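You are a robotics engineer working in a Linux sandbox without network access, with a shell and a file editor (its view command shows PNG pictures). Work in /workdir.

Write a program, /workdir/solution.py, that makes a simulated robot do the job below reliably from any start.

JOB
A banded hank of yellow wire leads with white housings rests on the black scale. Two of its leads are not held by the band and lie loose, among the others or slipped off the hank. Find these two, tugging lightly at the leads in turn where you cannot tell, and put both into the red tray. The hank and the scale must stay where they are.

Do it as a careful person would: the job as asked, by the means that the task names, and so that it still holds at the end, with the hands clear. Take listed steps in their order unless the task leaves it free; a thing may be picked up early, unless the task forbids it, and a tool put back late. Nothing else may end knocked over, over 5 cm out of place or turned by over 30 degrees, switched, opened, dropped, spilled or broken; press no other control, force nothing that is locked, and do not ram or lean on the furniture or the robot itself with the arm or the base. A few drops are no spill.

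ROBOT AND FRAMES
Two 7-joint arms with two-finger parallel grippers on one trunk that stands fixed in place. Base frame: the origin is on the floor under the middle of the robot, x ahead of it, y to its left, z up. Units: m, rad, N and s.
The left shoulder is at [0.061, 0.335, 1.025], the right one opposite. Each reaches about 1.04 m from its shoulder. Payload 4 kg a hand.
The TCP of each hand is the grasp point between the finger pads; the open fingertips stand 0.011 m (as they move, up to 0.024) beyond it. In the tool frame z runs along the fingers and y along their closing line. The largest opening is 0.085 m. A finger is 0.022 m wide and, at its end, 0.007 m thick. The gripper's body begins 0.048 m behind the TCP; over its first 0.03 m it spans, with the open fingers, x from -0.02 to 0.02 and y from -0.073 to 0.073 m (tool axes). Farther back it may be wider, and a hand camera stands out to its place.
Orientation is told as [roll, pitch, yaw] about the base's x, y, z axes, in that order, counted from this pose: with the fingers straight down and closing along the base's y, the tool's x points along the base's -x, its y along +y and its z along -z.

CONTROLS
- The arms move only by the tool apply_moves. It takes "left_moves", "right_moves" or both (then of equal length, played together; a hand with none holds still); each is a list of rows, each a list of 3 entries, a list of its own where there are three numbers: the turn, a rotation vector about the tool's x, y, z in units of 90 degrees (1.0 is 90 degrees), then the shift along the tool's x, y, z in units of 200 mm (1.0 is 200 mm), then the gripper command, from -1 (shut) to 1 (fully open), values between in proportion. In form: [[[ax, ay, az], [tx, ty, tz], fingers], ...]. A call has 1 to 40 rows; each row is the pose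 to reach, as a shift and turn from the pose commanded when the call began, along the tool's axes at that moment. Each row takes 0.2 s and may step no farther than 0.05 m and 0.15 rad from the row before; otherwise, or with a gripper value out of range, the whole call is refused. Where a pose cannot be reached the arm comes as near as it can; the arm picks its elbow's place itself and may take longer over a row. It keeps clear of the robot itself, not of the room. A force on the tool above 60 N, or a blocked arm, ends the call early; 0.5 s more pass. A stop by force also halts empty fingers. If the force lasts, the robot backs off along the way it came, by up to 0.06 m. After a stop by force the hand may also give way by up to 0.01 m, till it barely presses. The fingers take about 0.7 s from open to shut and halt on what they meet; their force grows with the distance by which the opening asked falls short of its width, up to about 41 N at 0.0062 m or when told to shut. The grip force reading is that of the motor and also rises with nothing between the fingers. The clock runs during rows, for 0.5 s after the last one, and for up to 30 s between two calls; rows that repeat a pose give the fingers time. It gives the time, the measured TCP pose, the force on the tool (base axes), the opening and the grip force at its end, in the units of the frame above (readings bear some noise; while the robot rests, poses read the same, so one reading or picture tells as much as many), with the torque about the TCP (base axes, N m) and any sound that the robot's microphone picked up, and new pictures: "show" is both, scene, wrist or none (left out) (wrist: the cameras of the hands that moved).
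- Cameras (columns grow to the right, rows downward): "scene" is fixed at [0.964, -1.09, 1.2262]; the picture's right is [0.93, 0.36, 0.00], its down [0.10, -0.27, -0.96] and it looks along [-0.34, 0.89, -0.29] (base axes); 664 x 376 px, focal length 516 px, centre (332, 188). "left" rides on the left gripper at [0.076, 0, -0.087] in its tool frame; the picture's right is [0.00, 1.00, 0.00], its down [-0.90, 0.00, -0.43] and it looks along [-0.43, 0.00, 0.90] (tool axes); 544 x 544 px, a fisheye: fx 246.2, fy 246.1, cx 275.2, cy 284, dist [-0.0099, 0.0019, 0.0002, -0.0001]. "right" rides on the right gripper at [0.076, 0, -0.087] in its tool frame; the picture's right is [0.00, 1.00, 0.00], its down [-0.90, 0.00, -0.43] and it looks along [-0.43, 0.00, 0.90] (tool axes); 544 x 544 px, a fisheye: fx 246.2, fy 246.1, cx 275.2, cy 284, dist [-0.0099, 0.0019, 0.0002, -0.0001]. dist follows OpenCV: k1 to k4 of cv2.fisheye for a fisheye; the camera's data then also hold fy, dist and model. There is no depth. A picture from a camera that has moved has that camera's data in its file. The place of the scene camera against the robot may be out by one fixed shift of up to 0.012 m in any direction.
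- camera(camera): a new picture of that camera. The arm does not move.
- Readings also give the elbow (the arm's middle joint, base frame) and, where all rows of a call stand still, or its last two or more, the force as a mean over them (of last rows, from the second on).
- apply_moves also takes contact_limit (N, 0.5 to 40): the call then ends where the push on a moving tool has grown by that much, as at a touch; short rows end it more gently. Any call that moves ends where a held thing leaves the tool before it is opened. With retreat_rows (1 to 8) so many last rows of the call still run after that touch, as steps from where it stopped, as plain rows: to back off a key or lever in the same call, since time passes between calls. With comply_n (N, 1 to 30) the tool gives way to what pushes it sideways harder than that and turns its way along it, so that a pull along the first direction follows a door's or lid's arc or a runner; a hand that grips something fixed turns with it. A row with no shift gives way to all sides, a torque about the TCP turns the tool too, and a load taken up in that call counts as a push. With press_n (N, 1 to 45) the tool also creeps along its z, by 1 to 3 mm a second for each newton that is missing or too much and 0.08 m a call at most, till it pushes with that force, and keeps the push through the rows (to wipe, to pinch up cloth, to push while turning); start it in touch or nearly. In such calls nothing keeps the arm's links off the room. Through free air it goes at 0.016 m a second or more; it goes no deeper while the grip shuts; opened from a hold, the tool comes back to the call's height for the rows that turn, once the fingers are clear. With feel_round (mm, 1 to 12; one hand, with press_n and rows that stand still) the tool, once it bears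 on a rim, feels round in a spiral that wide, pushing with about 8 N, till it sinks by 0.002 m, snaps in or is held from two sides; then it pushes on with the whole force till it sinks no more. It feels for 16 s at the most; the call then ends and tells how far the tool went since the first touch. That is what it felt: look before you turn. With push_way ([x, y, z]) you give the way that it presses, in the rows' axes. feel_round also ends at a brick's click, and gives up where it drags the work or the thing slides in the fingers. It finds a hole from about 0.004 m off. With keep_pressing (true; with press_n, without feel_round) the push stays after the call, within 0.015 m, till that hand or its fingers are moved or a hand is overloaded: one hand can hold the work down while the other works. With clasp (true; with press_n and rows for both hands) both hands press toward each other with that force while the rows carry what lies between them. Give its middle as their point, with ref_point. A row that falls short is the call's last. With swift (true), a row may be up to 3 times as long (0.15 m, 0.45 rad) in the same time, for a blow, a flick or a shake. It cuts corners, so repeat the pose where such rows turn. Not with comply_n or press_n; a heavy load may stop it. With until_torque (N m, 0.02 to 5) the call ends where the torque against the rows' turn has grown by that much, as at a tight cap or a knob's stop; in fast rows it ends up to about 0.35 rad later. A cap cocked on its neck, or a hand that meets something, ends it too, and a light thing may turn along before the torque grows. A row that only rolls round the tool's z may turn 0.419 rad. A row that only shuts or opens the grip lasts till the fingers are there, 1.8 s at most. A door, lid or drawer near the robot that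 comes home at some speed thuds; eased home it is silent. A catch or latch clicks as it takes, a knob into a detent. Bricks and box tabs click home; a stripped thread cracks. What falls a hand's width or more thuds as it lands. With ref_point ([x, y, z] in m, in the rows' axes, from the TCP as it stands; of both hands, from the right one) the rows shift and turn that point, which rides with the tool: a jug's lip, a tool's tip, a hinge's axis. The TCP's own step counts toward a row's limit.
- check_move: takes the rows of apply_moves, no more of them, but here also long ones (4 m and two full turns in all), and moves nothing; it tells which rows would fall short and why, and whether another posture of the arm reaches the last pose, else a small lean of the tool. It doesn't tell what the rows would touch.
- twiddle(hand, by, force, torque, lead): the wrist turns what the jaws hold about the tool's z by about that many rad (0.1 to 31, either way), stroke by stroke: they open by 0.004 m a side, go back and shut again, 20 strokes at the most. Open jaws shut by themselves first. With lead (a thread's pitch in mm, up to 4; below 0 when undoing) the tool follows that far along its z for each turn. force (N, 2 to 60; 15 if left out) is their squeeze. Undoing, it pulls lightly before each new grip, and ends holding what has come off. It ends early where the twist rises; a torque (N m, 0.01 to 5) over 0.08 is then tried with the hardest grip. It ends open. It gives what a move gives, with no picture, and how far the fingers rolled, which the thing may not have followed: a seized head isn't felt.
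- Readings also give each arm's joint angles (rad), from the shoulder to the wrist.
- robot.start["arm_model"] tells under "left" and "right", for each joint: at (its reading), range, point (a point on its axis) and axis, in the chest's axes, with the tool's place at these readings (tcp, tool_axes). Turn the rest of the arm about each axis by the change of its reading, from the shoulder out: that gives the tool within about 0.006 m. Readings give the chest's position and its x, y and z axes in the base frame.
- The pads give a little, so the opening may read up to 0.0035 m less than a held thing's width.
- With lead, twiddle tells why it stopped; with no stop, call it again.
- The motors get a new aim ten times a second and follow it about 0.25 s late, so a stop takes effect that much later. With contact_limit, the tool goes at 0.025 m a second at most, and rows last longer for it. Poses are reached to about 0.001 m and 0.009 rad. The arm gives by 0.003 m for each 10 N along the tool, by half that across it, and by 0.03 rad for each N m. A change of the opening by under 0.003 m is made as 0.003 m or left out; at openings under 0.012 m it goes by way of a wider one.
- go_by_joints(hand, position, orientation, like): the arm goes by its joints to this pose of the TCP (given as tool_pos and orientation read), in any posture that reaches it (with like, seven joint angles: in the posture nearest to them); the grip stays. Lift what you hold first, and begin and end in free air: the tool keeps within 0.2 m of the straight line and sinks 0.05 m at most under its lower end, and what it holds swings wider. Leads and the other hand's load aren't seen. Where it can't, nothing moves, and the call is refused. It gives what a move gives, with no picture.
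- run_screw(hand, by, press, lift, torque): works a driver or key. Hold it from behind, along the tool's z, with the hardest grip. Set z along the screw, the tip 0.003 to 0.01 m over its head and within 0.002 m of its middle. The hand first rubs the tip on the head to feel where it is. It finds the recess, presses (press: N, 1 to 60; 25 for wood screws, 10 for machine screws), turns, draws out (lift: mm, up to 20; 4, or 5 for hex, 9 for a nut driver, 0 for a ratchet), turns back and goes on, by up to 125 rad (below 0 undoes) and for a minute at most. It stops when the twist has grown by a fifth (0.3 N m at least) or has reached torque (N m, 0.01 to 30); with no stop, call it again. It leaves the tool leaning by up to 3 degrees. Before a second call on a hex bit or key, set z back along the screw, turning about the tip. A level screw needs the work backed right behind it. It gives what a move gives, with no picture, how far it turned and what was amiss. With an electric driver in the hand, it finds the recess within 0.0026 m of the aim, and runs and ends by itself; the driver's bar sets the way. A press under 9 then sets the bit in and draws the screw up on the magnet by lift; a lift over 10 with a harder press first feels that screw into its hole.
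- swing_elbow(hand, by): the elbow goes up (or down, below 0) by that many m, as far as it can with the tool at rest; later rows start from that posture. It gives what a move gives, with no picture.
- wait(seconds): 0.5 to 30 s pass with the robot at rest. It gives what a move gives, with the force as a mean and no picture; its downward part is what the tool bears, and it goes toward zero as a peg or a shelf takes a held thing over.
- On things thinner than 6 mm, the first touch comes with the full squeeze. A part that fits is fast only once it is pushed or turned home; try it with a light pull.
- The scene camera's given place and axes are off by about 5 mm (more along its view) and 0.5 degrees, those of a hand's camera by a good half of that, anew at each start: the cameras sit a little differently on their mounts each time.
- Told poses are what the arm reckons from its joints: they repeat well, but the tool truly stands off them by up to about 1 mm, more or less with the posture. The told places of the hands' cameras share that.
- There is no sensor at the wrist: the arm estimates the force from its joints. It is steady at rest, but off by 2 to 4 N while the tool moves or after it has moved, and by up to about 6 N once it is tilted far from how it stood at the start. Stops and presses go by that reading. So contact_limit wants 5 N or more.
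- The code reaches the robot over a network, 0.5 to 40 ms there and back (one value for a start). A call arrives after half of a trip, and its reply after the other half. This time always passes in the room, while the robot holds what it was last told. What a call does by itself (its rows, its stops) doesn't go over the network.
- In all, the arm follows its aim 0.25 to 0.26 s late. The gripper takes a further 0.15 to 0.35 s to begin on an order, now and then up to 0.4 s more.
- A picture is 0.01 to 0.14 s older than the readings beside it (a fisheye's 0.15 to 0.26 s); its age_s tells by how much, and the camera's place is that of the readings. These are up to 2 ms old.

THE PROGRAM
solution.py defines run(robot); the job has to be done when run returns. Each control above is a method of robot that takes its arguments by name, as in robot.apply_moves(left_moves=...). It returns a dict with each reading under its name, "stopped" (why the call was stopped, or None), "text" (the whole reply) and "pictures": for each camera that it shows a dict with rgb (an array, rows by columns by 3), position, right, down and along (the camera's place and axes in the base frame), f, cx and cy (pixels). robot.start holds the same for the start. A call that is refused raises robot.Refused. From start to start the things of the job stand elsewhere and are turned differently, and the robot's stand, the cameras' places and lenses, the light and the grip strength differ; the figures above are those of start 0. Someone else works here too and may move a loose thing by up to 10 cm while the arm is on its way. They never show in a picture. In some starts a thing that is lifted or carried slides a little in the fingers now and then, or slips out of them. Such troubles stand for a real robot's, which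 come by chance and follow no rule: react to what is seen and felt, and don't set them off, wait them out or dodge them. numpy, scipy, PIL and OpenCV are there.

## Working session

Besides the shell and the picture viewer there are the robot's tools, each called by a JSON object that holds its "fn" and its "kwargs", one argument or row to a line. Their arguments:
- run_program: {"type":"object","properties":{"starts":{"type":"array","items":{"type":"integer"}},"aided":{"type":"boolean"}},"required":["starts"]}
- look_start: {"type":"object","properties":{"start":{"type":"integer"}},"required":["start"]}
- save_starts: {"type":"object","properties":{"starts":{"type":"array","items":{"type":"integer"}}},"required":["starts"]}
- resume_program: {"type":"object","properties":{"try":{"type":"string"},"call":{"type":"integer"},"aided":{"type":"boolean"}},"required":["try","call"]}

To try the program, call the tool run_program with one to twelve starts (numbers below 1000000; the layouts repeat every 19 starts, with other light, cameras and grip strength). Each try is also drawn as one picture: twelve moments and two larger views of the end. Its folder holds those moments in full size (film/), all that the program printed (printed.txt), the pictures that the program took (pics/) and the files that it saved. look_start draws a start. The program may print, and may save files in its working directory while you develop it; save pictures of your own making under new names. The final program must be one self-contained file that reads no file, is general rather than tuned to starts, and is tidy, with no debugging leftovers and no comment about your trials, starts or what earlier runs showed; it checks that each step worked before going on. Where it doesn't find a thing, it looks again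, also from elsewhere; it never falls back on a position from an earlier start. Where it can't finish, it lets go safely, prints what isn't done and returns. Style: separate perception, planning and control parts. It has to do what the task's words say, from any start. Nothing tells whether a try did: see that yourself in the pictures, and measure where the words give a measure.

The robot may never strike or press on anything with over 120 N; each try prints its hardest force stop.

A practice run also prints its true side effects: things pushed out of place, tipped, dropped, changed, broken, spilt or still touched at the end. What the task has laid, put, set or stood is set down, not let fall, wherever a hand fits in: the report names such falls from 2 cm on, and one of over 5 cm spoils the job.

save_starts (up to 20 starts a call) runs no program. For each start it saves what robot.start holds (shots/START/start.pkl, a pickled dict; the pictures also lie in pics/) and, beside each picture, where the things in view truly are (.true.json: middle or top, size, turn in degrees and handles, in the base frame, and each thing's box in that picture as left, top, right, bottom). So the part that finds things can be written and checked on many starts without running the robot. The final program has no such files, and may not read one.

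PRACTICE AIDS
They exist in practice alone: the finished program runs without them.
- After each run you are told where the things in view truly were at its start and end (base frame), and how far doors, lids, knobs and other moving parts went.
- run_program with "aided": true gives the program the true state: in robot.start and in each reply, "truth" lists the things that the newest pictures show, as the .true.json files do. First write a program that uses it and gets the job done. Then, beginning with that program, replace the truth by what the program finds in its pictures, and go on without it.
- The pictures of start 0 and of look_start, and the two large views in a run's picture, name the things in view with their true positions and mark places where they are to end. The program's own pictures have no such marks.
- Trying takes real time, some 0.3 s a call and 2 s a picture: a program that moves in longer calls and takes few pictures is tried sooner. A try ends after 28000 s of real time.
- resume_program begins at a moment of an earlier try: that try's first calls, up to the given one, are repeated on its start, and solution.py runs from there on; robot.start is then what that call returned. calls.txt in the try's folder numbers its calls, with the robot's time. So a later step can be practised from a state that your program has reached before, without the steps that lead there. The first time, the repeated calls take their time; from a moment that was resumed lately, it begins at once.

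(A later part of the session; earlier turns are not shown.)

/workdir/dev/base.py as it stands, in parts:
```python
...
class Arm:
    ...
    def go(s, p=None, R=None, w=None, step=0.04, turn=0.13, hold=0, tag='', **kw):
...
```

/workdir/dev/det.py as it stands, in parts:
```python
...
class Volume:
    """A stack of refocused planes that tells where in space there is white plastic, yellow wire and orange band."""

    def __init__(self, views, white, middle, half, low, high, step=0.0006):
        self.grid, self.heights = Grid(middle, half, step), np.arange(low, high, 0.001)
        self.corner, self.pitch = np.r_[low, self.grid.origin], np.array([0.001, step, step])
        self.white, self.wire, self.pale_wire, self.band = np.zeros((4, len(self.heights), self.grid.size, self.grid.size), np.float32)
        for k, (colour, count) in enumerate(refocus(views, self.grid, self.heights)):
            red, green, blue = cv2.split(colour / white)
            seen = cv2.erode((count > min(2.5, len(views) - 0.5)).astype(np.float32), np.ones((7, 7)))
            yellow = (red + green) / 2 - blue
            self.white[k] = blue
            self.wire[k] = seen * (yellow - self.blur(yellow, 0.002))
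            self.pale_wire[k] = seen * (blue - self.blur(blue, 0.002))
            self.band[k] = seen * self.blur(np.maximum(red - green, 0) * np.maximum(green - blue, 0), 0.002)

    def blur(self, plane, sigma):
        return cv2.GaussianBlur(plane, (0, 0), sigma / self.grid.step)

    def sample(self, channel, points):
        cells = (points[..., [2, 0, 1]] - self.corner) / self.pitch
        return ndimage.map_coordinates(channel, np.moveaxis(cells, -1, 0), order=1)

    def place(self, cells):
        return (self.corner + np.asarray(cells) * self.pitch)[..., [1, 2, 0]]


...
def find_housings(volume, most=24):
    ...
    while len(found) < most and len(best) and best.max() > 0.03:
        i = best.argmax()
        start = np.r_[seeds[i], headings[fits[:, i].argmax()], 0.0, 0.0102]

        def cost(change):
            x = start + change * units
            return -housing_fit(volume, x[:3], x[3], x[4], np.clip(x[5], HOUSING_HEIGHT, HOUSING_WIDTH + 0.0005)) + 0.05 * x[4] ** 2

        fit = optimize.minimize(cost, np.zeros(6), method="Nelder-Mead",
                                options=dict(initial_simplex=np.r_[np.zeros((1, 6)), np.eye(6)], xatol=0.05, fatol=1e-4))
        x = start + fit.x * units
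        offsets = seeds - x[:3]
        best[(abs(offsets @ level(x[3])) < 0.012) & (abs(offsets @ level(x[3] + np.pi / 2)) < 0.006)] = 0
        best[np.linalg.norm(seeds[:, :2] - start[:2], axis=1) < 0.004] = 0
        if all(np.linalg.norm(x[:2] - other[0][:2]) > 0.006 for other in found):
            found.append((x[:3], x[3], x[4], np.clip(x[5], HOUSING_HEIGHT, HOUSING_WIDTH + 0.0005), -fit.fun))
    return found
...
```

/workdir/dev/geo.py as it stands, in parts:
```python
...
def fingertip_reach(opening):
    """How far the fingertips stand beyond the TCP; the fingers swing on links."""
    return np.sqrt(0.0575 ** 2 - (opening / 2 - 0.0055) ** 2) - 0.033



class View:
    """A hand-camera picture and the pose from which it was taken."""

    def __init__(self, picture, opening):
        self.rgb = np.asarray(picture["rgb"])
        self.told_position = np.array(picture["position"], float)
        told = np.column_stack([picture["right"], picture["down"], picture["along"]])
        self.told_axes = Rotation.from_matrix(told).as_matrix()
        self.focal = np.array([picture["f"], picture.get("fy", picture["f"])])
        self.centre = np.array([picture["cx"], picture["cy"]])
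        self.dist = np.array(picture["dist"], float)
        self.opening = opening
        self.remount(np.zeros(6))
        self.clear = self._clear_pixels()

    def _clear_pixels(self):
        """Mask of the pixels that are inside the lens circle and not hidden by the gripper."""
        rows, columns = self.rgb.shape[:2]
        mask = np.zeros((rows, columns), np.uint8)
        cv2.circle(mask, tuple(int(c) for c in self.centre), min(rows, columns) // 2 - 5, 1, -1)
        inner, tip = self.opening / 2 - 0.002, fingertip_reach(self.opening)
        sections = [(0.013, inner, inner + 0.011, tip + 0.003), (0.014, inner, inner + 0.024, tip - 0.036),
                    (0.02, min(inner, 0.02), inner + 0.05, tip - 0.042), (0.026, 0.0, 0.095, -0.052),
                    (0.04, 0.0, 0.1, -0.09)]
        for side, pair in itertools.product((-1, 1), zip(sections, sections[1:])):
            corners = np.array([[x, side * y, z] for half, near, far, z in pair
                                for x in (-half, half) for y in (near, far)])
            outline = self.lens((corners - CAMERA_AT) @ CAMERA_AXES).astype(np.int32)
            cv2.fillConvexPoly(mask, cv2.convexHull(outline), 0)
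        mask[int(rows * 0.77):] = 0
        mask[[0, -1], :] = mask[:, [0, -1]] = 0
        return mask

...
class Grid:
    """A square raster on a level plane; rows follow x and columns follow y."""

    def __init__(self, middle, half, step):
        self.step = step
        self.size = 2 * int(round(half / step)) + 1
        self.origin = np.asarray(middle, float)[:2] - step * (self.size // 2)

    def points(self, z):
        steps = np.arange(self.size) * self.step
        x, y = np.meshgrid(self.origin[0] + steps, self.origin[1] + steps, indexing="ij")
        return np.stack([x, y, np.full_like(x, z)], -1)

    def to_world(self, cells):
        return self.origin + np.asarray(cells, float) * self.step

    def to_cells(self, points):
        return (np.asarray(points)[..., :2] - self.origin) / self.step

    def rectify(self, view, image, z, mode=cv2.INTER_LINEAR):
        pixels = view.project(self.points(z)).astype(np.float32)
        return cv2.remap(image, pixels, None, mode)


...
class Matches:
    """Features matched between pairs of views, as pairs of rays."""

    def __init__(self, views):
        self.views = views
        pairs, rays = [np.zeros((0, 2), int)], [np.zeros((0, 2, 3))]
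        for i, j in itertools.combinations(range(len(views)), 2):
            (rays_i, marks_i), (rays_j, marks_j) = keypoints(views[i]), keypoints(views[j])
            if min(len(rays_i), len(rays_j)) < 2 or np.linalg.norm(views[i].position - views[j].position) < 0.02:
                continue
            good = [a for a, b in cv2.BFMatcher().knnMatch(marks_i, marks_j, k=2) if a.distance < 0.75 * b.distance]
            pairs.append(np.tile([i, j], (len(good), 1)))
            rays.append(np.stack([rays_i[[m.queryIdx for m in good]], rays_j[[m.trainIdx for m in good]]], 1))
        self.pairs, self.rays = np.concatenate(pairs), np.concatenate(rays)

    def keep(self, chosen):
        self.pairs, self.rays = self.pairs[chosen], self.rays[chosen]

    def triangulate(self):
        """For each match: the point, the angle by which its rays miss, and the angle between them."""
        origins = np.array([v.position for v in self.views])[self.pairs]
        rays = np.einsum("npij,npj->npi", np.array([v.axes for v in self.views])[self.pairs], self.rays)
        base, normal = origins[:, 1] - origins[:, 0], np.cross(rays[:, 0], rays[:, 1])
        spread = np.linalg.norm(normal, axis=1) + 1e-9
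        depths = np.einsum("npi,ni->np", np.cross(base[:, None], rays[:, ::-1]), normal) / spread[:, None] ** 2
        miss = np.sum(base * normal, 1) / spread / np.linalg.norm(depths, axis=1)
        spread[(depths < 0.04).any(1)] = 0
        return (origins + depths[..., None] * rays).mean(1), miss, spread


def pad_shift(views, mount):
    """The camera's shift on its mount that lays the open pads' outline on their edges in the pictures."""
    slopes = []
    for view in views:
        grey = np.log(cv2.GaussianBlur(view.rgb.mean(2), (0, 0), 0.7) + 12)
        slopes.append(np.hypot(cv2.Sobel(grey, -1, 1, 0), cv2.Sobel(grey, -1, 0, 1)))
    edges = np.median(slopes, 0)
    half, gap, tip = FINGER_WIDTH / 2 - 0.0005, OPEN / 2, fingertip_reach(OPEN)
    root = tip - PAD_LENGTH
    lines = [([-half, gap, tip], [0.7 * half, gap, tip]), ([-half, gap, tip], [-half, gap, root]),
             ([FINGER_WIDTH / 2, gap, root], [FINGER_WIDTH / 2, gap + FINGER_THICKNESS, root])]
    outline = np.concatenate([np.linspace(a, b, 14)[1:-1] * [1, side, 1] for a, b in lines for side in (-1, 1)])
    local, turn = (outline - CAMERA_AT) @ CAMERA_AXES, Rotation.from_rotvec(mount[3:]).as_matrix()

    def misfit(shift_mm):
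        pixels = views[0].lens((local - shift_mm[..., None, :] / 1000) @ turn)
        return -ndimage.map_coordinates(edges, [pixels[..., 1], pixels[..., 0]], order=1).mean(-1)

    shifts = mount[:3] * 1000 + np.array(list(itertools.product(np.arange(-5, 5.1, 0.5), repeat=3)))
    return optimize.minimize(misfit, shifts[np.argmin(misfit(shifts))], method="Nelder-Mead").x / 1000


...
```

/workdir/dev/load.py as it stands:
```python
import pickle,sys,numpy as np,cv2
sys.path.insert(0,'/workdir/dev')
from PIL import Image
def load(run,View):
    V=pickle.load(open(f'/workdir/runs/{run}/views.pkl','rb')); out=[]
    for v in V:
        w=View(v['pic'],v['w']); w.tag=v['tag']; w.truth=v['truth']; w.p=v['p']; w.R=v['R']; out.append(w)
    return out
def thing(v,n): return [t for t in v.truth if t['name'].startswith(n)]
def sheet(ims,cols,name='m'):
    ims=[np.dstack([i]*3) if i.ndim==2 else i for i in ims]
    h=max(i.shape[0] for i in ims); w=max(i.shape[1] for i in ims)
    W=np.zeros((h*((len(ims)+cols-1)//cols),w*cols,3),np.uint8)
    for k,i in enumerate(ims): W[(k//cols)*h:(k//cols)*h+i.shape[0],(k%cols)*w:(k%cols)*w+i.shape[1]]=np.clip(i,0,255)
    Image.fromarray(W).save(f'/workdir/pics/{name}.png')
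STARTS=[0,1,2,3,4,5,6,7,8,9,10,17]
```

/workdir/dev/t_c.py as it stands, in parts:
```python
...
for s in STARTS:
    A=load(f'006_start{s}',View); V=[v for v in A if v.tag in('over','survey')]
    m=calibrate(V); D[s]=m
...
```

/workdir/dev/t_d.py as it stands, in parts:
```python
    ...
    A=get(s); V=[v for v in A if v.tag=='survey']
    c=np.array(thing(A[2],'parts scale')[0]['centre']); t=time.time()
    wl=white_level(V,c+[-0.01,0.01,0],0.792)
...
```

```bash
cd /workdir/dev && cat > sol.py <<'E'
"""Takes the two loose leads off the banded hank on the scale and lays them in the red tray.

The right hand's camera looks at the hank from a ring of poses. The pictures, refocused plane by plane, show the
housings and wires in space. The likeliest loose lead is gripped by its housing and tugged; if the hank stays
behind, the lead is set down in the tray, gripped afresh and laid along a diagonal, the only way it fits in whole.
"""
import itertools
from dataclasses import dataclass

import cv2
import numpy as np
from scipy import ndimage, optimize
from scipy.spatial.transform import Rotation

UP = np.array([0.0, 0.0, 1.0])

# The robot.
SHOULDER = np.array([0.061, -0.335, 1.025])
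WRIST_BEHIND_TCP, WRIST_REACH, ROLL_RANGE = 0.31, 0.72, 3.0
CAMERA_AT = np.array([0.076, 0.0, -0.0857])
CAMERA_AXES = np.array([[0.0, -0.902, -0.431], [1.0, 0.0, 0.0], [0.0, -0.431, 0.902]])
FINGER_WIDTH, FINGER_THICKNESS, PAD_LENGTH = 0.022, 0.007, 0.0375
OPEN, AJAR, EASED, SHUT = 0.085, 0.018, 0.016, 0.0

# The things.
LOOSE_LEADS = 2
HOUSING_LENGTH, HOUSING_WIDTH, HOUSING_HEIGHT, WIRE_LENGTH = 0.024, 0.011, 0.008, 0.132
TRAY_HALF, TRAY_WALL, TRAY_FLOOR, TRAY_HEIGHT = np.array([0.083, 0.0425]), 0.003, 0.004, 0.026
HANK_HEIGHT = 0.06


class Unfinished(Exception):
    """The job cannot go on."""


class Dropped(Exception):
    """The lead has left the fingers."""


def level(heading):
    """The level unit vector of a heading."""
    return np.stack([np.cos(heading), np.sin(heading), np.zeros_like(heading)], -1)


def heading_of(vector):
    return np.arctan2(vector[1], vector[0])


def apart(a, b):
    """The distance between points as seen from above."""
    return np.linalg.norm(np.asarray(a)[..., :2] - np.asarray(b)[..., :2], axis=-1)


def fingertip_reach(opening):
    """How far the fingertips stand beyond the TCP; the fingers swing on links."""
    return np.sqrt(0.0575 ** 2 - (opening / 2 - 0.0055) ** 2) - 0.033


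# ----------------------------------------------------------------------------------------------------------------
# Perception: the camera
# ----------------------------------------------------------------------------------------------------------------

class View:
    """A hand-camera picture and the pose from which it was taken."""

    def __init__(self, picture, opening, mount):
        self.rgb = np.asarray(picture["rgb"])
        self.told_position = np.array(picture["position"], float)
        told = np.column_stack([picture["right"], picture["down"], picture["along"]])
        self.told_axes = Rotation.from_matrix(told).as_matrix()
        self.focal = np.array([picture["f"], picture["fy"]])
        self.centre = np.array([picture["cx"], picture["cy"]])
        self.dist = np.array(picture["dist"], float)
        self.opening = opening
        self.clear = self._clear_pixels()
        self.features = None
        self.remount(mount)

    def remount(self, mount):
        """Corrects the told pose by a shift and a turn in the camera's own axes."""
        self.position = self.told_position + self.told_axes @ mount[:3]
        self.axes = self.told_axes @ Rotation.from_rotvec(mount[3:]).as_matrix()

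    def _clear_pixels(self):
        """Mask of the pixels that are inside the lens circle and not hidden by the gripper."""
        rows, columns = self.rgb.shape[:2]
        mask = np.zeros((rows, columns), np.uint8)
        cv2.circle(mask, tuple(int(c) for c in self.centre), min(rows, columns) // 2 - 5, 1, -1)
        inner, tip = self.opening / 2 - 0.002, fingertip_reach(self.opening)
        sections = [(0.013, inner, inner + 0.011, tip + 0.003), (0.014, inner, inner + 0.024, tip - 0.036),
                    (0.02, min(inner, 0.02), inner + 0.05, tip - 0.042), (0.026, 0.0, 0.095, -0.052),
                    (0.04, 0.0, 0.1, -0.09)]
        for side, pair in itertools.product((-1, 1), zip(sections, sections[1:])):
            corners = np.array([[x, side * y, z] for half, near, far, z in pair
                                for x in (-half, half) for y in (near, far)])
            outline = self.lens((corners - CAMERA_AT) @ CAMERA_AXES).astype(np.int32)
            cv2.fillConvexPoly(mask, cv2.convexHull(outline), 0)
        mask[int(rows * 0.77):] = 0
        mask[[0, -1], :] = mask[:, [0, -1]] = 0
        return mask

    def _bend(self, angle):
        return 1 + sum(k * angle ** (2 * i + 2) for i, k in enumerate(self.dist))

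    def lens(self, local):
        """The pixels of points given in the camera's axes."""
        radius = np.hypot(local[..., 0], local[..., 1]) + 1e-12
        angle = np.arctan2(radius, local[..., 2])
        return self.centre + self.focal * local[..., :2] * (angle * self._bend(angle) / radius)[..., None]

    def local_rays(self, pixels):
        flat = (pixels - self.centre) / self.focal
        bent = np.hypot(flat[..., 0], flat[..., 1]) + 1e-12
        angle = bent
        for _ in range(4):
            angle = bent / self._bend(angle)
        return np.concatenate([flat * (np.sin(angle) / bent)[..., None], np.cos(angle)[..., None]], -1)

    def project(self, points):
        return self.lens((points - self.position) @ self.axes)

    def keypoints(self):
        """The rays and descriptors of the picture's SIFT features."""
        if self.features is None:
            grey = cv2.createCLAHE(2.0, (6, 6)).apply(cv2.cvtColor(self.rgb, cv2.COLOR_RGB2GRAY))
            sift = cv2.SIFT_create(1500, contrastThreshold=0.025, enable_precise_upscale=True)
            found, descriptors = sift.detectAndCompute(grey, cv2.erode(self.clear, np.ones((9, 9), np.uint8)))
            self.features = self.local_rays(np.array([k.pt for k in found]).reshape(-1, 2)), descriptors
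        return self.features


class Grid:
    """A square raster on a level plane; rows follow x and columns follow y."""

    def __init__(self, middle, half, step):
        self.step = step
        self.size = 2 * int(round(half / step)) + 1
        self.origin = np.asarray(middle, float)[:2] - step * (self.size // 2)

    def place(self, cell, z):
        return np.r_[self.origin + np.asarray(cell) * self.step, z]

    def drawn(self, points):
        """Points as OpenCV draws them on the raster: column first, with four fractional bits."""
        return np.round((points[..., :2] - self.origin)[..., ::-1] / self.step * 16).astype(np.int32)

    def blur(self, plane, sigma):
        return cv2.GaussianBlur(plane.astype(np.float32), (0, 0), sigma / self.step)

    def rectify(self, view, image, z):
        """An image of the view laid onto the plane at height z, and where the view sees that plane."""
        stride = max(1, int(0.006 / self.step))
        steps = (np.arange(-1, self.size // stride + 2) * stride + (stride - 1) / 2) * self.step
        x, y = np.meshgrid(self.origin[0] + steps, self.origin[1] + steps, indexing="ij")
        pixels = view.project(np.stack([x, y, np.full_like(x, z)], -1)).astype(np.float32)
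        pixels = cv2.resize(pixels, None, fx=stride, fy=stride)[stride:, stride:][:self.size, :self.size]
        seen = cv2.remap(view.clear, pixels, None, cv2.INTER_NEAREST)
        return cv2.remap(image, pixels, None, cv2.INTER_LINEAR), seen

    def refocus(self, views, images, z):
        """The mean of the views' images on the plane at height z, where only what lies in that plane is sharp."""
        total = np.zeros((self.size, self.size, 3), np.float32)
        count = np.zeros((self.size, self.size), np.float32)
        for view, image in zip(views, images):
            plane, seen = self.rectify(view, image, z)
            cv2.accumulate(plane, total, seen)
            count += seen
        return total / np.maximum(count, 1)[..., None], count


class Matches:
    """Features matched between pairs of views, as pairs of rays."""

    def __init__(self, views):
        self.views = views
        pairs, rays = [np.zeros((0, 2), int)], [np.zeros((0, 2, 3))]
        for i, j in itertools.combinations(range(len(views)), 2):
            (rays_i, marks_i), (rays_j, marks_j) = views[i].keypoints(), views[j].keypoints()
            if min(len(rays_i), len(rays_j)) < 2:
                continue
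            good = [a for a, b in cv2.BFMatcher().knnMatch(marks_i, marks_j, k=2) if a.distance < 0.75 * b.distance]
            pairs.append(np.tile([i, j], (len(good), 1)))
            rays.append(np.stack([rays_i[[m.queryIdx for m in good]], rays_j[[m.trainIdx for m in good]]], 1))
        self.pairs, self.rays = np.concatenate(pairs), np.concatenate(rays)
        _, miss, spread = self.triangulate()
        plausible = (abs(miss) < 0.04) & (spread > 0.15)
        self.pairs, self.rays = self.pairs[plausible], self.rays[plausible]

    def triangulate(self):
        """For each match: the point, the angle by which its rays miss each other, and the angle between them."""
        origins = np.array([v.position for v in self.views])[self.pairs]
        rays = np.einsum("npij,npj->npi", np.array([v.axes for v in self.views])[self.pairs], self.rays)
        base, normal = origins[:, 1] - origins[:, 0], np.cross(rays[:, 0], rays[:, 1])
        spread = np.linalg.norm(normal, axis=1) + 1e-9
        depths = np.einsum("npi,ni->np", np.cross(base[:, None], rays[:, ::-1]), normal) / spread[:, None] ** 2
        miss = np.sum(base * normal, 1) / spread / (np.linalg.norm(depths, axis=1) + 1e-9)
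        spread[(depths < 0.04).any(1)] = 0
        return (origins + depths[..., None] * rays).mean(1), miss, spread


def pad_shift(views, mount):
    """The camera's shift on its mount that lays the open pads' outline on their edges in the pictures."""
    slopes = []
    for view in views:
        grey = np.log(cv2.GaussianBlur(view.rgb.mean(2), (0, 0), 0.7) + 12)
        slopes.append(np.hypot(cv2.Sobel(grey, -1, 1, 0), cv2.Sobel(grey, -1, 0, 1)))
    edges = np.median(slopes, 0)
    half, gap, tip = FINGER_WIDTH / 2, OPEN / 2, fingertip_reach(OPEN)
    far, root = 0.0005 - half, tip - PAD_LENGTH
    lines = [([far, gap, tip], [-0.7 * far, gap, tip]), ([far, gap, tip], [far, gap, root]),
             ([half, gap, root], [half, gap + FINGER_THICKNESS, root])]
    outline = np.concatenate([np.linspace(a, b, 14)[1:-1] * [1, side, 1] for a, b in lines for side in (-1, 1)])
    local, turn = (outline - CAMERA_AT) @ CAMERA_AXES, Rotation.from_rotvec(mount[3:]).as_matrix()

    def misfit(shift_mm):
        pixels = views[0].lens((local - shift_mm[..., None, :] / 1000) @ turn)
        return -ndimage.map_coordinates(edges, [pixels[..., 1], pixels[..., 0]], order=1).mean(-1)

    shifts = mount[:3] * 1000 + np.array(list(itertools.product(np.arange(-6, 6.1, 0.5), repeat=3)))
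    return optimize.minimize(misfit, shifts[np.argmin(misfit(shifts))], method="Nelder-Mead").x / 1000


def calibrate(views):
    """Finds how the camera sits on its mount and remounts the views; also gives the points that they share."""
    matches = Matches(views)

    def residuals(mount_mm, shift, trust):
        for view in views:
            view.remount(mount_mm / 1000)
        miss = matches.triangulate()[1] / 0.0015
        off = CAMERA_AXES @ (mount_mm[:3] / 1000 - shift)
        return np.r_[np.sign(miss) * np.sqrt(np.log1p(miss ** 2)), off / trust, mount_mm[3:] / 6]

    mount = optimize.least_squares(residuals, np.zeros(6), args=(np.zeros(3), 0.003)).x / 1000
    for _ in range(2):
        prior = pad_shift(views, mount), np.array([3e-4, 3e-4, 5e-5])
        mount = optimize.least_squares(residuals, mount * 1000, args=prior).x / 1000
    for view in views:
        view.remount(mount)
    points, miss, _ = matches.triangulate()
    return mount, points[abs(miss) < 0.003]


# ----------------------------------------------------------------------------------------------------------------
# Perception: table, hank and tray
# ----------------------------------------------------------------------------------------------------------------

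def find_table(points):
    """The height of the level plane over which the points spread widest, or None."""
    points = points[(points[:, 2] > 0.4) & (points[:, 2] < 0.95) & (apart(points, SHOULDER) < 1.2)]
    heights = np.arange(0.4, 0.95, 0.001)
    patches = np.round(points[:, :2] / 0.04) @ [1, 1000]
    spreads = [len(set(patches[abs(points[:, 2] - z) < 0.003])) for z in heights]
    if max(spreads) < 8:
        return None
    return np.median(points[abs(points[:, 2] - heights[np.argmax(spreads)]) < 0.005, 2])


def workspace(step):
    return Grid(SHOULDER + [0.6, 0.3, 0.0], 0.5, step)


def find_hank(views, table):
    """The middle of the place where white housings and yellow wire lie together on black, or None."""
    grid, z, kinds = workspace(0.003), table + HANK_HEIGHT / 2, []
    colours, count = grid.refocus(views, [v.rgb for v in views], table)
    wood = np.median(colours[count >= len(views) / 2], 0)
    for view in views:
        red, green, blue = cv2.split(view.rgb / wood)
        kinds.append(np.dstack([(blue > 1.4) & (blue > 1.2 * red), (blue < 0.7 * green) & (green > 0.6),
                                red + green + blue < 1.5]).astype(np.float32))
    shares, count = grid.refocus(views, kinds, z)
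    white, yellow, black = cv2.split(shares ** 2 * (count >= 2)[..., None])
    score = grid.blur(white, 0.03) * grid.blur(yellow, 0.04) * grid.blur(black, 0.05)
    if score.max() < 1e-4:
        return None
    return grid.place(np.unravel_index(score.argmax(), score.shape), z)


def white_level(views, hank):
    """The colour that the hank's white housings have in this light."""
    colours = Grid(hank, 0.06, 0.001).refocus(views, [v.rgb for v in views], hank[2] + 0.01)[0].reshape(-1, 3)
    return colours[np.argsort(colours[:, 2])[-len(colours) // 30:]].mean(0)


@dataclass
class Tray:
    centre: np.ndarray
    heading: float

    @property
    def floor(self):
        return self.centre[2] + TRAY_FLOOR

    @property
    def rim(self):
        return self.centre[2] + TRAY_HEIGHT

    @property
    def axes(self):
        return np.array([level(self.heading), level(self.heading + np.pi / 2)])

    def room(self, points):
        """How far inside the walls the outermost of the points is, seen from above."""
        return np.min(TRAY_HALF - TRAY_WALL - abs((points - self.centre) @ self.axes.T))

    def silhouette(self, eye, grow=0.0):
        """The corners of rim and foot as they fall on the rim's plane, seen from the eye."""
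        corners = np.array([[1, 1], [1, -1], [-1, -1], [-1, 1]])
        rim = self.centre + corners * (TRAY_HALF + grow) @ self.axes + TRAY_HEIGHT * UP
        foot = self.centre + corners * (TRAY_HALF - 0.002 + grow) @ self.axes
        return np.r_[rim, eye + (foot - eye) * (eye[2] - self.rim) / (eye[2] - self.centre[2])]


def red_pixels(view):
    red, green, blue = cv2.split(view.rgb.astype(np.float32))
    redness = cv2.GaussianBlur((red - 2 * green + blue) / (red + green + blue + 30), (0, 0), 0.8)
    return ((redness > 0.07) & (red > 1.15 * blue)).astype(np.float32)


def fit_tray(views, table, near):
    """The tray whose silhouette covers the red round a place, or None."""
    grid, votes = Grid(near, 0.22, 0.001), []
    for view in views:
        red, seen = grid.rectify(view, red_pixels(view), table + TRAY_HEIGHT)
        votes.append(seen * (2 * red - 1))

    def cover(pose, grow=0.0):
        """The sum of the votes in the silhouettes, and their number."""
        tray, sums = Tray(np.r_[pose[:2], table], pose[2]), np.zeros(2)
        for view, vote in zip(views, votes):
            outline = cv2.convexHull(grid.drawn(tray.silhouette(view.position, grow)))
            inside = vote[cv2.fillConvexPoly(np.zeros(vote.shape, np.uint8), outline, 1, shift=4) > 0]
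            sums += inside.sum(), np.count_nonzero(inside)
        return sums

    density = grid.blur(np.sum(votes, 0), 0.025)
    middle = grid.place(np.unravel_index(density.argmax(), density.shape), table)
    pose = max((np.r_[middle[:2], h] for h in np.arange(0, np.pi, 0.2)), key=lambda p: cover(p)[0])
    for size in (1.0, 0.2):
        simplex = pose + size * np.r_[np.zeros((1, 3)), np.diag([0.02, 0.02, 0.2])]
        pose = optimize.minimize(lambda p: -cover(p)[0], pose, method="Nelder-Mead",
                                 options=dict(initial_simplex=simplex, xatol=2e-4, fatol=5)).x
    inside = cover(pose)
    around = cover(pose, 0.01) - inside
    whole = 4 * TRAY_HALF.prod() / grid.step ** 2
    if inside[1] < 0.6 * whole or inside[0] < 0.6 * inside[1] or around[0] > -0.6 * around[1]:
        return None
    return Tray(np.r_[pose[:2], table], pose[2])


def find_tray(views, table):
    """Tries the red patches on the table, the largest first."""
    grid = workspace(0.004)
    shares, _ = grid.refocus(views, [np.dstack([red_pixels(v)] * 3) for v in views], table + TRAY_HEIGHT / 2)
    _, _, stats, middles = cv2.connectedComponentsWithStats((shares[..., 0] > 0.6).astype(np.uint8))
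    for patch in 1 + np.argsort(-stats[1:, cv2.CC_STAT_AREA])[:3]:
        tray = fit_tray(views, table, grid.place(middles[patch, ::-1], table))
        if tray:
            return tray
    return None


# ----------------------------------------------------------------------------------------------------------------
# Perception: the leads
# ----------------------------------------------------------------------------------------------------------------

class Volume:
    """A stack of refocused planes that tells where in space there is white plastic, yellow wire and orange band."""

    def __init__(self, views, white, middle, half, low, high):
        self.grid = grid = Grid(middle, half, 0.0006)
        heights = np.arange(low, high, 0.001)
        self.corner, self.pitch = np.r_[low, grid.origin], np.array([0.001, grid.step, grid.step])
        self.white, self.yellow = np.zeros((2, len(heights), grid.size, grid.size), np.float32)
        oranges = []
        for k, z in enumerate(heights):
            colours, count = grid.refocus(views, [v.rgb for v in views], z)
            red, green, blue = cv2.split(colours / white)
            seen = cv2.erode((count >= min(3, len(views))).astype(np.float32), np.ones((7, 7)))
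            yellow = (red + green) / 2 - blue
            self.white[k], self.yellow[k] = blue, seen * (yellow - grid.blur(yellow, 0.002))
            orange = seen * grid.blur(np.maximum(red - green, 0) * np.maximum(green - blue, 0), 0.002)
            oranges.append((orange.max(), grid.place(np.unravel_index(orange.argmax(), orange.shape), z)))
        self.band = max(oranges, key=lambda found: found[0])[1]

    def sample(self, channel, points):
        cells = (points[..., [2, 0, 1]] - self.corner) / self.pitch
        return ndimage.map_coordinates(channel, np.moveaxis(cells, -1, 0), order=1, mode="nearest")

    def place(self, cells):
        return (self.corner + cells * self.pitch)[..., [1, 2, 0]]


@dataclass
class Lead:
    centre: np.ndarray
    heading: float
    slope: float
    width: float
    wires: np.ndarray
    marks: np.ndarray

    @property
    def clarity(self):
        """The share of its length over which a stiff pair of wires is seen, from 0 to 1."""
        return self.marks.mean()

    @property
    def axis(self):
        """From the housing toward the wires."""
        return (level(self.heading) + self.slope * UP) / np.hypot(1, self.slope)

    @property
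    def front(self):
        return self.centre - self.axis * HOUSING_LENGTH / 2

    @property
    def tip(self):
        return self.wires[-1]


def housing_fit(volume, top, heading, slope=0.0, width=0.0102):
    """How sharply a white rectangle of a housing's size stands out with its middle at each of the tops."""
    spots, one = np.linspace(-0.75, 0.75, 5), np.ones(5)
    outline = np.array([[spots, one], [spots, -one], [one, spots], [-one, spots]]).transpose(0, 2, 1)
    halves = np.array([HOUSING_LENGTH, width]) / 2
    strips = np.array([outline * (halves + shift * (abs(outline) == 1)) for shift in (-0.0008, 0.0008)])
    offsets = strips @ np.array([level(heading) + slope * UP, level(heading + np.pi / 2)])
    inside, outside = (volume.sample(volume.white, top[..., None, None, :] + strip) for strip in offsets)
    sharpness = np.sqrt(np.maximum(inside - outside, 0)).mean((-1, -2))
    whiteness = np.clip(np.sort(inside, -1)[..., 1].min(-1) / 0.7, 0, 1)
    return (sharpness * whiteness) ** 2


def refine_housing(volume, top, heading):
    """The best-fitting top, heading, slope and width near a first guess, and that fit."""
    start, units = np.r_[top, heading, 0.0, 0.0102], np.array([0.001, 0.001, 0.002, 0.08, 0.1, 0.001])

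    def unpack(change):
        x = start + change * units
        return x[:3], x[3], x[4], np.clip(x[5], HOUSING_HEIGHT, HOUSING_WIDTH + 0.0005)

    result = optimize.minimize(lambda c: 0.05 * unpack(c)[2] ** 2 - housing_fit(volume, *unpack(c)), np.zeros(6),
                               method="Nelder-Mead",
                               options=dict(initial_simplex=np.eye(7, 6, -1), xatol=0.05, fatol=1e-4))
    return unpack(result.x), -result.fun


def find_housings(volume, most=24):
    """The housings that lie open to view, as top, heading, slope and width."""
    blur = volume.grid.blur
    blobs = np.array([((blur(plane, 0.003) - blur(plane, 0.009)) * (cv2.erode(plane, np.ones((10, 10))) > 0.45))
                      [::2, ::2] for plane in volume.white[::2]])
    peaks = np.argwhere((blobs > 0.03) & (blobs > 0.85 * ndimage.maximum_filter(blobs, (1, 5, 5))))
    seeds = volume.place(2 * peaks[np.argsort(-blobs[tuple(peaks.T)])[:20000]])
    headings = np.radians(np.arange(0, 180, 10))
    fits = np.array([housing_fit(volume, seeds, heading) for heading in headings])
    best, found = fits.max(0), []
    while len(found) < most and np.any(best > 0.06):
        i = best.argmax()
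        housing, fit = refine_housing(volume, seeds[i], headings[fits[:, i].argmax()])
        top, heading = housing[:2]
        best[(abs((seeds - top) @ level(heading)) < HOUSING_LENGTH / 2)
             & (abs((seeds - top) @ level(heading + np.pi / 2)) < HOUSING_WIDTH / 2)] = 0
        best[apart(seeds, seeds[i]) < 0.004] = 0
        if fit > 0.12 and all(apart(top, other[0]) > 0.006 for other in found):
            found.append(housing)
    return found


def trace_wire(volume, root, heading, slope, pieces=30):
    """Follows a stiff yellow wire from a housing's end by beam search: its path and how clearly each piece shows."""
    side, rise, turn, tilt = np.array(list(itertools.product(
        np.arange(-0.003, 0.0031, 0.00075), (-0.0015, 0, 0.0015), np.arange(-0.15, 0.16, 0.05),
        (-0.2, -0.1, 0, 0.1, 0.2)))).T
    paths = (root + side[:, None] * level(heading + np.pi / 2) + rise[:, None] * UP)[:, None]
    ways, totals = np.column_stack([heading + turn, slope + tilt]), -20 * turn ** 2
    bends = np.array(list(itertools.product((-0.05, -0.02, 0, 0.02, 0.05), (-0.04, 0, 0.04))))
    marks = np.zeros((len(paths), 0))
    for _ in range(pieces):
        parents = np.repeat(np.arange(len(paths)), len(bends))
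        ways = (ways[:, None] + bends).reshape(-1, 2)
        steps = (level(ways[:, 0]) + ways[:, 1:] * UP) / np.hypot(1, ways[:, 1:]) * WIRE_LENGTH / pieces
        points = paths[parents, -1] + steps
        mark = np.clip(volume.sample(volume.yellow, points) / 0.1, -0.3, 1)
        totals = (totals[:, None] - bends ** 2 @ [250, 150]).ravel() + mark
        order = np.argsort(-totals)
        states = np.round(np.column_stack([points, ways])[order] / [0.0005, 0.0005, 0.001, 0.02, 0.04])
        keep = order[np.sort(np.unique(states @ [1, 4e3, 16e6, 32e9, 32e12], return_index=True)[1])[:400]]
        paths = np.concatenate([paths[parents[keep]], points[keep, None]], 1)
        marks = np.column_stack([marks[parents[keep]], mark[keep]])
        ways, totals = ways[keep], totals[keep]
    return paths[0], marks[0]


def lead_from(volume, top, heading, slope, width):
    """The lead whose wires leave this housing along the heading: the yellow one and the white one beside it."""
    centre = top - 0.003 * UP
    path, yellow = trace_wire(volume, centre + HOUSING_LENGTH / 2 * (level(heading) + slope * UP), heading, slope)
    across = level(heading + np.pi / 2)
    offsets = np.array([0.0042 * (np.cos(a) * across + np.sin(a) * UP) for a in np.arange(16) * np.pi / 8])
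    left, middle, right = (volume.sample(volume.white, path[1:] + offsets[:, None] + k * 0.002 * across)
                           for k in (-1, 0, 1))
    pale = np.clip((middle - (left + right) / 2) / 0.13, -0.3, 1)
    beside = pale.mean(1).argmax()
    rise = (path[6, 2] - path[0, 2]) / apart(path[6], path[0])
    return Lead(centre, heading, (slope + rise) / 2, width, path + offsets[beside] / 2, (yellow + pale[beside]) / 2)


def find_leads(volume):
    """A lead for each housing, the clearest first; a stretch of wire counts for one lead only."""
    leads = [max(lead_from(volume, top, heading, slope, width),
                 lead_from(volume, top, heading + np.pi, -slope, width), key=lambda lead: lead.clarity)
             for top, heading, slope, width in find_housings(volume)]
    leads.sort(key=lambda lead: -lead.clarity)
    for clearer, lead in itertools.combinations(leads, 2):
        gaps = np.linalg.norm(lead.wires[1:, None] - clearer.wires, axis=2).min(1)
        lead.marks[gaps < 0.003] = 0
    return sorted(leads, key=lambda lead: -lead.clarity)


def still_there(view, white, lead):
    """Whether the view shows the lead's housing where it was found."""
    top = lead.centre + 0.003 * UP
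    volume = Volume([view], white, top, 0.025, top[2] - 0.002, top[2] + 0.003)
    shifts = np.array(list(itertools.product(np.arange(-0.002, 0.0021, 0.0005), repeat=2)))
    return housing_fit(volume, top + np.pad(shifts, ((0, 0), (0, 1))), lead.heading, lead.slope, lead.width).max() > 0.08


def hank_followed(before, after, white, hank, lead):
    """Whether the hank went along with the hand between two views, the gripped lead left out."""
    grid, z = Grid(hank, 0.08, 0.0006), hank[2] + 0.01
    (first, seen_first), (second, seen_second) = (grid.rectify(v, v.rgb, z) for v in (before, after))
    bright = cv2.dilate((first[..., 1] > 0.6 * white[1]).astype(np.uint8), np.ones((5, 5), np.uint8))
    mask = cv2.erode(seen_first & seen_second, np.ones((41, 41), np.uint8)) & bright
    cv2.polylines(mask, [grid.drawn(np.r_[[lead.front], lead.wires])], False, 0, 30, shift=4)
    if np.count_nonzero(mask) < 1000:
        return False
    first, second = (grid.blur(plane[..., 2], 0.0006) - grid.blur(plane[..., 2], 0.004) for plane in (first, second))
    pull, shares = (after.position - before.position)[:2] / grid.step, np.linspace(0, 1, 11)
    likeness = [np.sum(mask * first * ndimage.shift(second, -share * pull, order=1)) for share in shares]
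    return shares[np.argmax(likeness)] > 0.35


# ----------------------------------------------------------------------------------------------------------------
# Planning
# ----------------------------------------------------------------------------------------------------------------

# Camera places as (along, across, turn of the hand, pitch of the hand).
LOOKOUT = [(-0.08, -0.16, 0.3, 0.4), (0.0, -0.08, 0.0, 0.4), (-0.02, 0.04, 0.0, 0.3), (-0.1, 0.12, -0.3, 0.5)]
RING = [(-0.07, -0.05, 0.6, 0.28), (-0.085, 0.0, 0.0, 0.28), (-0.07, 0.05, -0.6, 0.24), (-0.02, 0.07, -0.8, 0.12),
        (0.03, 0.045, -0.3, 0.12), (-0.02, 0.0, 0.0, 0.12), (0.04, -0.01, 0.0, 0.12), (0.025, -0.055, 0.5, 0.12),
        (-0.025, -0.075, 1.0, 0.24)]
OVAL = [(-0.07, -0.035, 0.0, 0.2), (-0.07, 0.035, 0.0, 0.2), (-0.015, 0.055, 0.0, 0.15), (0.04, 0.035, 0.0, 0.1),
        (0.04, -0.035, 0.0, 0.1), (-0.015, -0.055, 0.0, 0.15)]
LEANS = np.array(list(itertools.product(np.arange(-0.5, 0.66, 0.02), np.arange(-0.5, 0.51, 0.05))))
CLEARLY_LOOSE = 0.68
TUG = 0.008


@dataclass
class Pose:
    position: np.ndarray
    axes: np.ndarray
    strain: float = 0.0

    def shifted(self, shift):
        return Pose(self.position + shift, self.axes, self.strain)

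    def fingertips(self, opening):
        """The outer corners of the fingertips."""
        corners = itertools.product((-1, 1), (-1, 1), (1,))
        size = FINGER_WIDTH / 2, opening / 2 + FINGER_THICKNESS, fingertip_reach(opening)
        return self.position + np.array(list(corners)) * size @ self.axes.T

    def gap(self, z, opening):
        return self.fingertips(opening)[:, 2].min() - z

    def above(self, z, opening):
        """The same pose, raised if a fingertip would be under the height z."""
        return self.shifted(UP * max(0.0, -self.gap(z, opening)))


def attitude(heading, pitch=0.0, roll=0.0):
    """Tool axes with the fingers down, the camera toward the heading and the fingers pitched that way."""
    angles = np.stack(np.broadcast_arrays(heading, -pitch, roll), -1)
    return Rotation.from_euler("ZYX", angles).as_matrix() @ np.diag([1.0, -1.0, -1.0])


def reachable_pose(point, offset, heading, pitch, roll_cost, turn=np.eye(3), least_pitch=-1.0):
    """The pose that brings an offset in the tool frame to the point, leaning no more than the arm's reach asks."""
    pitches, rolls = LEANS[LEANS[:, 0] >= least_pitch].T
    axes = attitude(heading, pitches, rolls) @ turn
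    positions = point - axes @ offset
    stretch = np.linalg.norm(positions - WRIST_BEHIND_TCP * axes[:, :, 2] - SHOULDER, axis=1)
    strain = (pitches - pitch) ** 2 + roll_cost * rolls ** 2 + 100 * np.maximum(stretch - WRIST_REACH, 0)
    best = strain.argmin()
    return Pose(positions[best], axes[best], strain[best])


def viewpoints(pattern, middle, heading, height):
    """Poses that put the camera at a pattern's places round the middle, with the open fingertips at the height."""
    for along, across, turn, pitch in pattern:
        place = np.r_[middle[:2], height + 0.12] + along * level(heading) + across * level(heading + np.pi / 2)
        pose = reachable_pose(place, CAMERA_AT, heading + turn, pitch, 1.0)
        yield pose.shifted(-UP * pose.gap(height, OPEN))


def looseness(lead, leads, band):
    """Signs that the band does not hold a lead: it lies straight on top, misses the band, sticks out of the fan."""
    astray = np.clip(apart(lead.wires, band).min() / 0.015 - 1, 0, 1)
    fan = max((apart(other.centre, band) for other in leads if other is not lead and other.clarity > 0.25), default=0)
    sticks_out = np.clip((apart(lead.centre, band) - fan) / 0.01, 0, 1)
    return lead.clarity * (1 + astray + 0.3 * sticks_out)


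def grip_among_leads(lead, table):
    """By the housing's front end, with the fingers leaning back, so that they keep off its neighbours."""
    spot = lead.front - 0.002 * UP
    pose = reachable_pose(spot, fingertip_reach(AJAR) * UP, lead.heading, 0.2 + lead.slope / 2, 10.0)
    return pose.above(table + 0.001, AJAR)


def grip_in_tray(lead, tray, pitch):
    """By the housing's rear half, so that its front end can go close to a wall."""
    spot = lead.centre + 0.01 * lead.axis - 0.0005 * UP
    pose = reachable_pose(spot, fingertip_reach(AJAR) * UP, lead.heading, pitch + lead.slope, 10.0)
    return pose.above(tray.floor + 0.001, AJAR)


@dataclass
class Hold:
    """How a lead lies in the hand: its front end, and the tool's turn against the line from there to the tip."""
    front: np.ndarray
    turn: np.ndarray

    @staticmethod
    def of(lead, pose):
        chord = lead.tip - lead.front
        lying = attitude(heading_of(chord), np.arcsin(chord[2] / np.linalg.norm(chord)))
        return Hold((lead.front - pose.position) @ pose.axes, lying.T @ pose.axes)


@dataclass
class Berth:
    """One of the four ways to lie along a diagonal of the tray: the end and the side that the housing is at."""
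    end: int
    side: int

    def line(self, tray):
        """The housing's front end and the heading from there to the opposite corner."""
        front = -np.array([self.end, self.side]) * (TRAY_HALF - TRAY_WALL - [0.0055, 0.019])
        tip = np.array([self.end, self.side]) * (TRAY_HALF - TRAY_WALL - [0.004, 0.007])
        return tray.centre + front @ tray.axes + UP * (TRAY_FLOOR + 0.005), heading_of((tip - front) @ tray.axes)

    def comfort(self, tray):
        """The pose of a hand that stands there without a lead; its strain tells how awkward the berth is."""
        front, heading = self.line(tray)
        return reachable_pose(front + 0.022 * level(heading), fingertip_reach(AJAR) * UP, heading, 0.1, 1.0)

    def pose(self, tray, hold, whole):
        """Where the hand lets go: the lead lying in whole, or farther in with its wires just over the rim."""
        front, heading = self.line(tray)
        slope = 0.03 if whole else 0.15
        if not whole:
            front = front + 0.024 * level(heading)
        pose = reachable_pose(front, hold.front, heading, slope, 1.0, hold.turn, slope - 0.03)
        return pose.above(tray.floor + 0.001, EASED)


def free_berths(tray, others):
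    """The berths that no other housing lies in, the easiest to reach first."""
    def strain(berth):
        front, heading = berth.line(tray)
        taken = any(apart(other.centre, front + 0.015 * level(heading)) < 0.022 for other in others)
        outward = level(heading) @ (front - SHOULDER)
        return 10 * taken + berth.comfort(tray).strain - 0.1 * outward

    return sorted((Berth(end, side) for end in (-1, 1) for side in (-1, 1)), key=strain)


def lies_in_whole(lead, tray):
    return tray.room(np.r_[[lead.front], lead.wires]) > -0.002 and lead.wires[:, 2].max() < tray.rim - 0.002


def room_for_fingers(pose, tray):
    return pose.strain < 0.7 and tray.room(pose.fingertips(AJAR)) > 0.004


# ----------------------------------------------------------------------------------------------------------------
# Control
# ----------------------------------------------------------------------------------------------------------------

class Arm:
    """One arm: straight moves of the tool, the fingers, and the hand's camera."""

    def __init__(self, robot, hand):
        self.robot, self.hand = robot, hand
        self.mount, self.bias, self.asked, self.holding = np.zeros(6), np.zeros(3), OPEN, False
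        self._read(robot.start)

    def _read(self, reply):
        """Takes in a reply. Pictures tell the tool's place in the frame that the things are measured in."""
        axes = Rotation.from_euler("xyz", reply[f"{self.hand}_orientation"]).as_matrix() @ np.diag([-1.0, 1.0, -1.0])
        position = np.array(reply[f"{self.hand}_tool_pos"])
        self.opening, self.wrist_roll = reply[f"{self.hand}_opening"], reply[f"{self.hand}_joint angles"][6]
        self.stopped, self.view = reply["stopped"], None
        picture = (reply.get("pictures") or {}).get(self.hand)
        if picture:
            self.view = View(picture, self.opening, self.mount)
            self.bias = self.view.told_position - axes @ CAMERA_AT - position
        self.pose = Pose(position + self.bias, axes)

    def move(self, goal=None, opening=None, step=0.04, settle=0, look=False, **options):
        """Goes straight to the goal, turning the way that the wrist allows; tells whether it got there."""
        goal = goal or self.pose
        self.asked = self.asked if opening is None else opening
        for _ in range(4):
            turn = Rotation.from_matrix(self.pose.axes.T @ goal.axes).as_rotvec()
            shift = self.pose.axes.T @ (goal.position - self.pose.position)
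            if abs(self.wrist_roll - turn[2]) > ROLL_RANGE and abs(turn[2]) > 1:
                turn, shift, last = -2 * np.sign(turn[2]) * UP, np.zeros(3), False
            else:
                last = True
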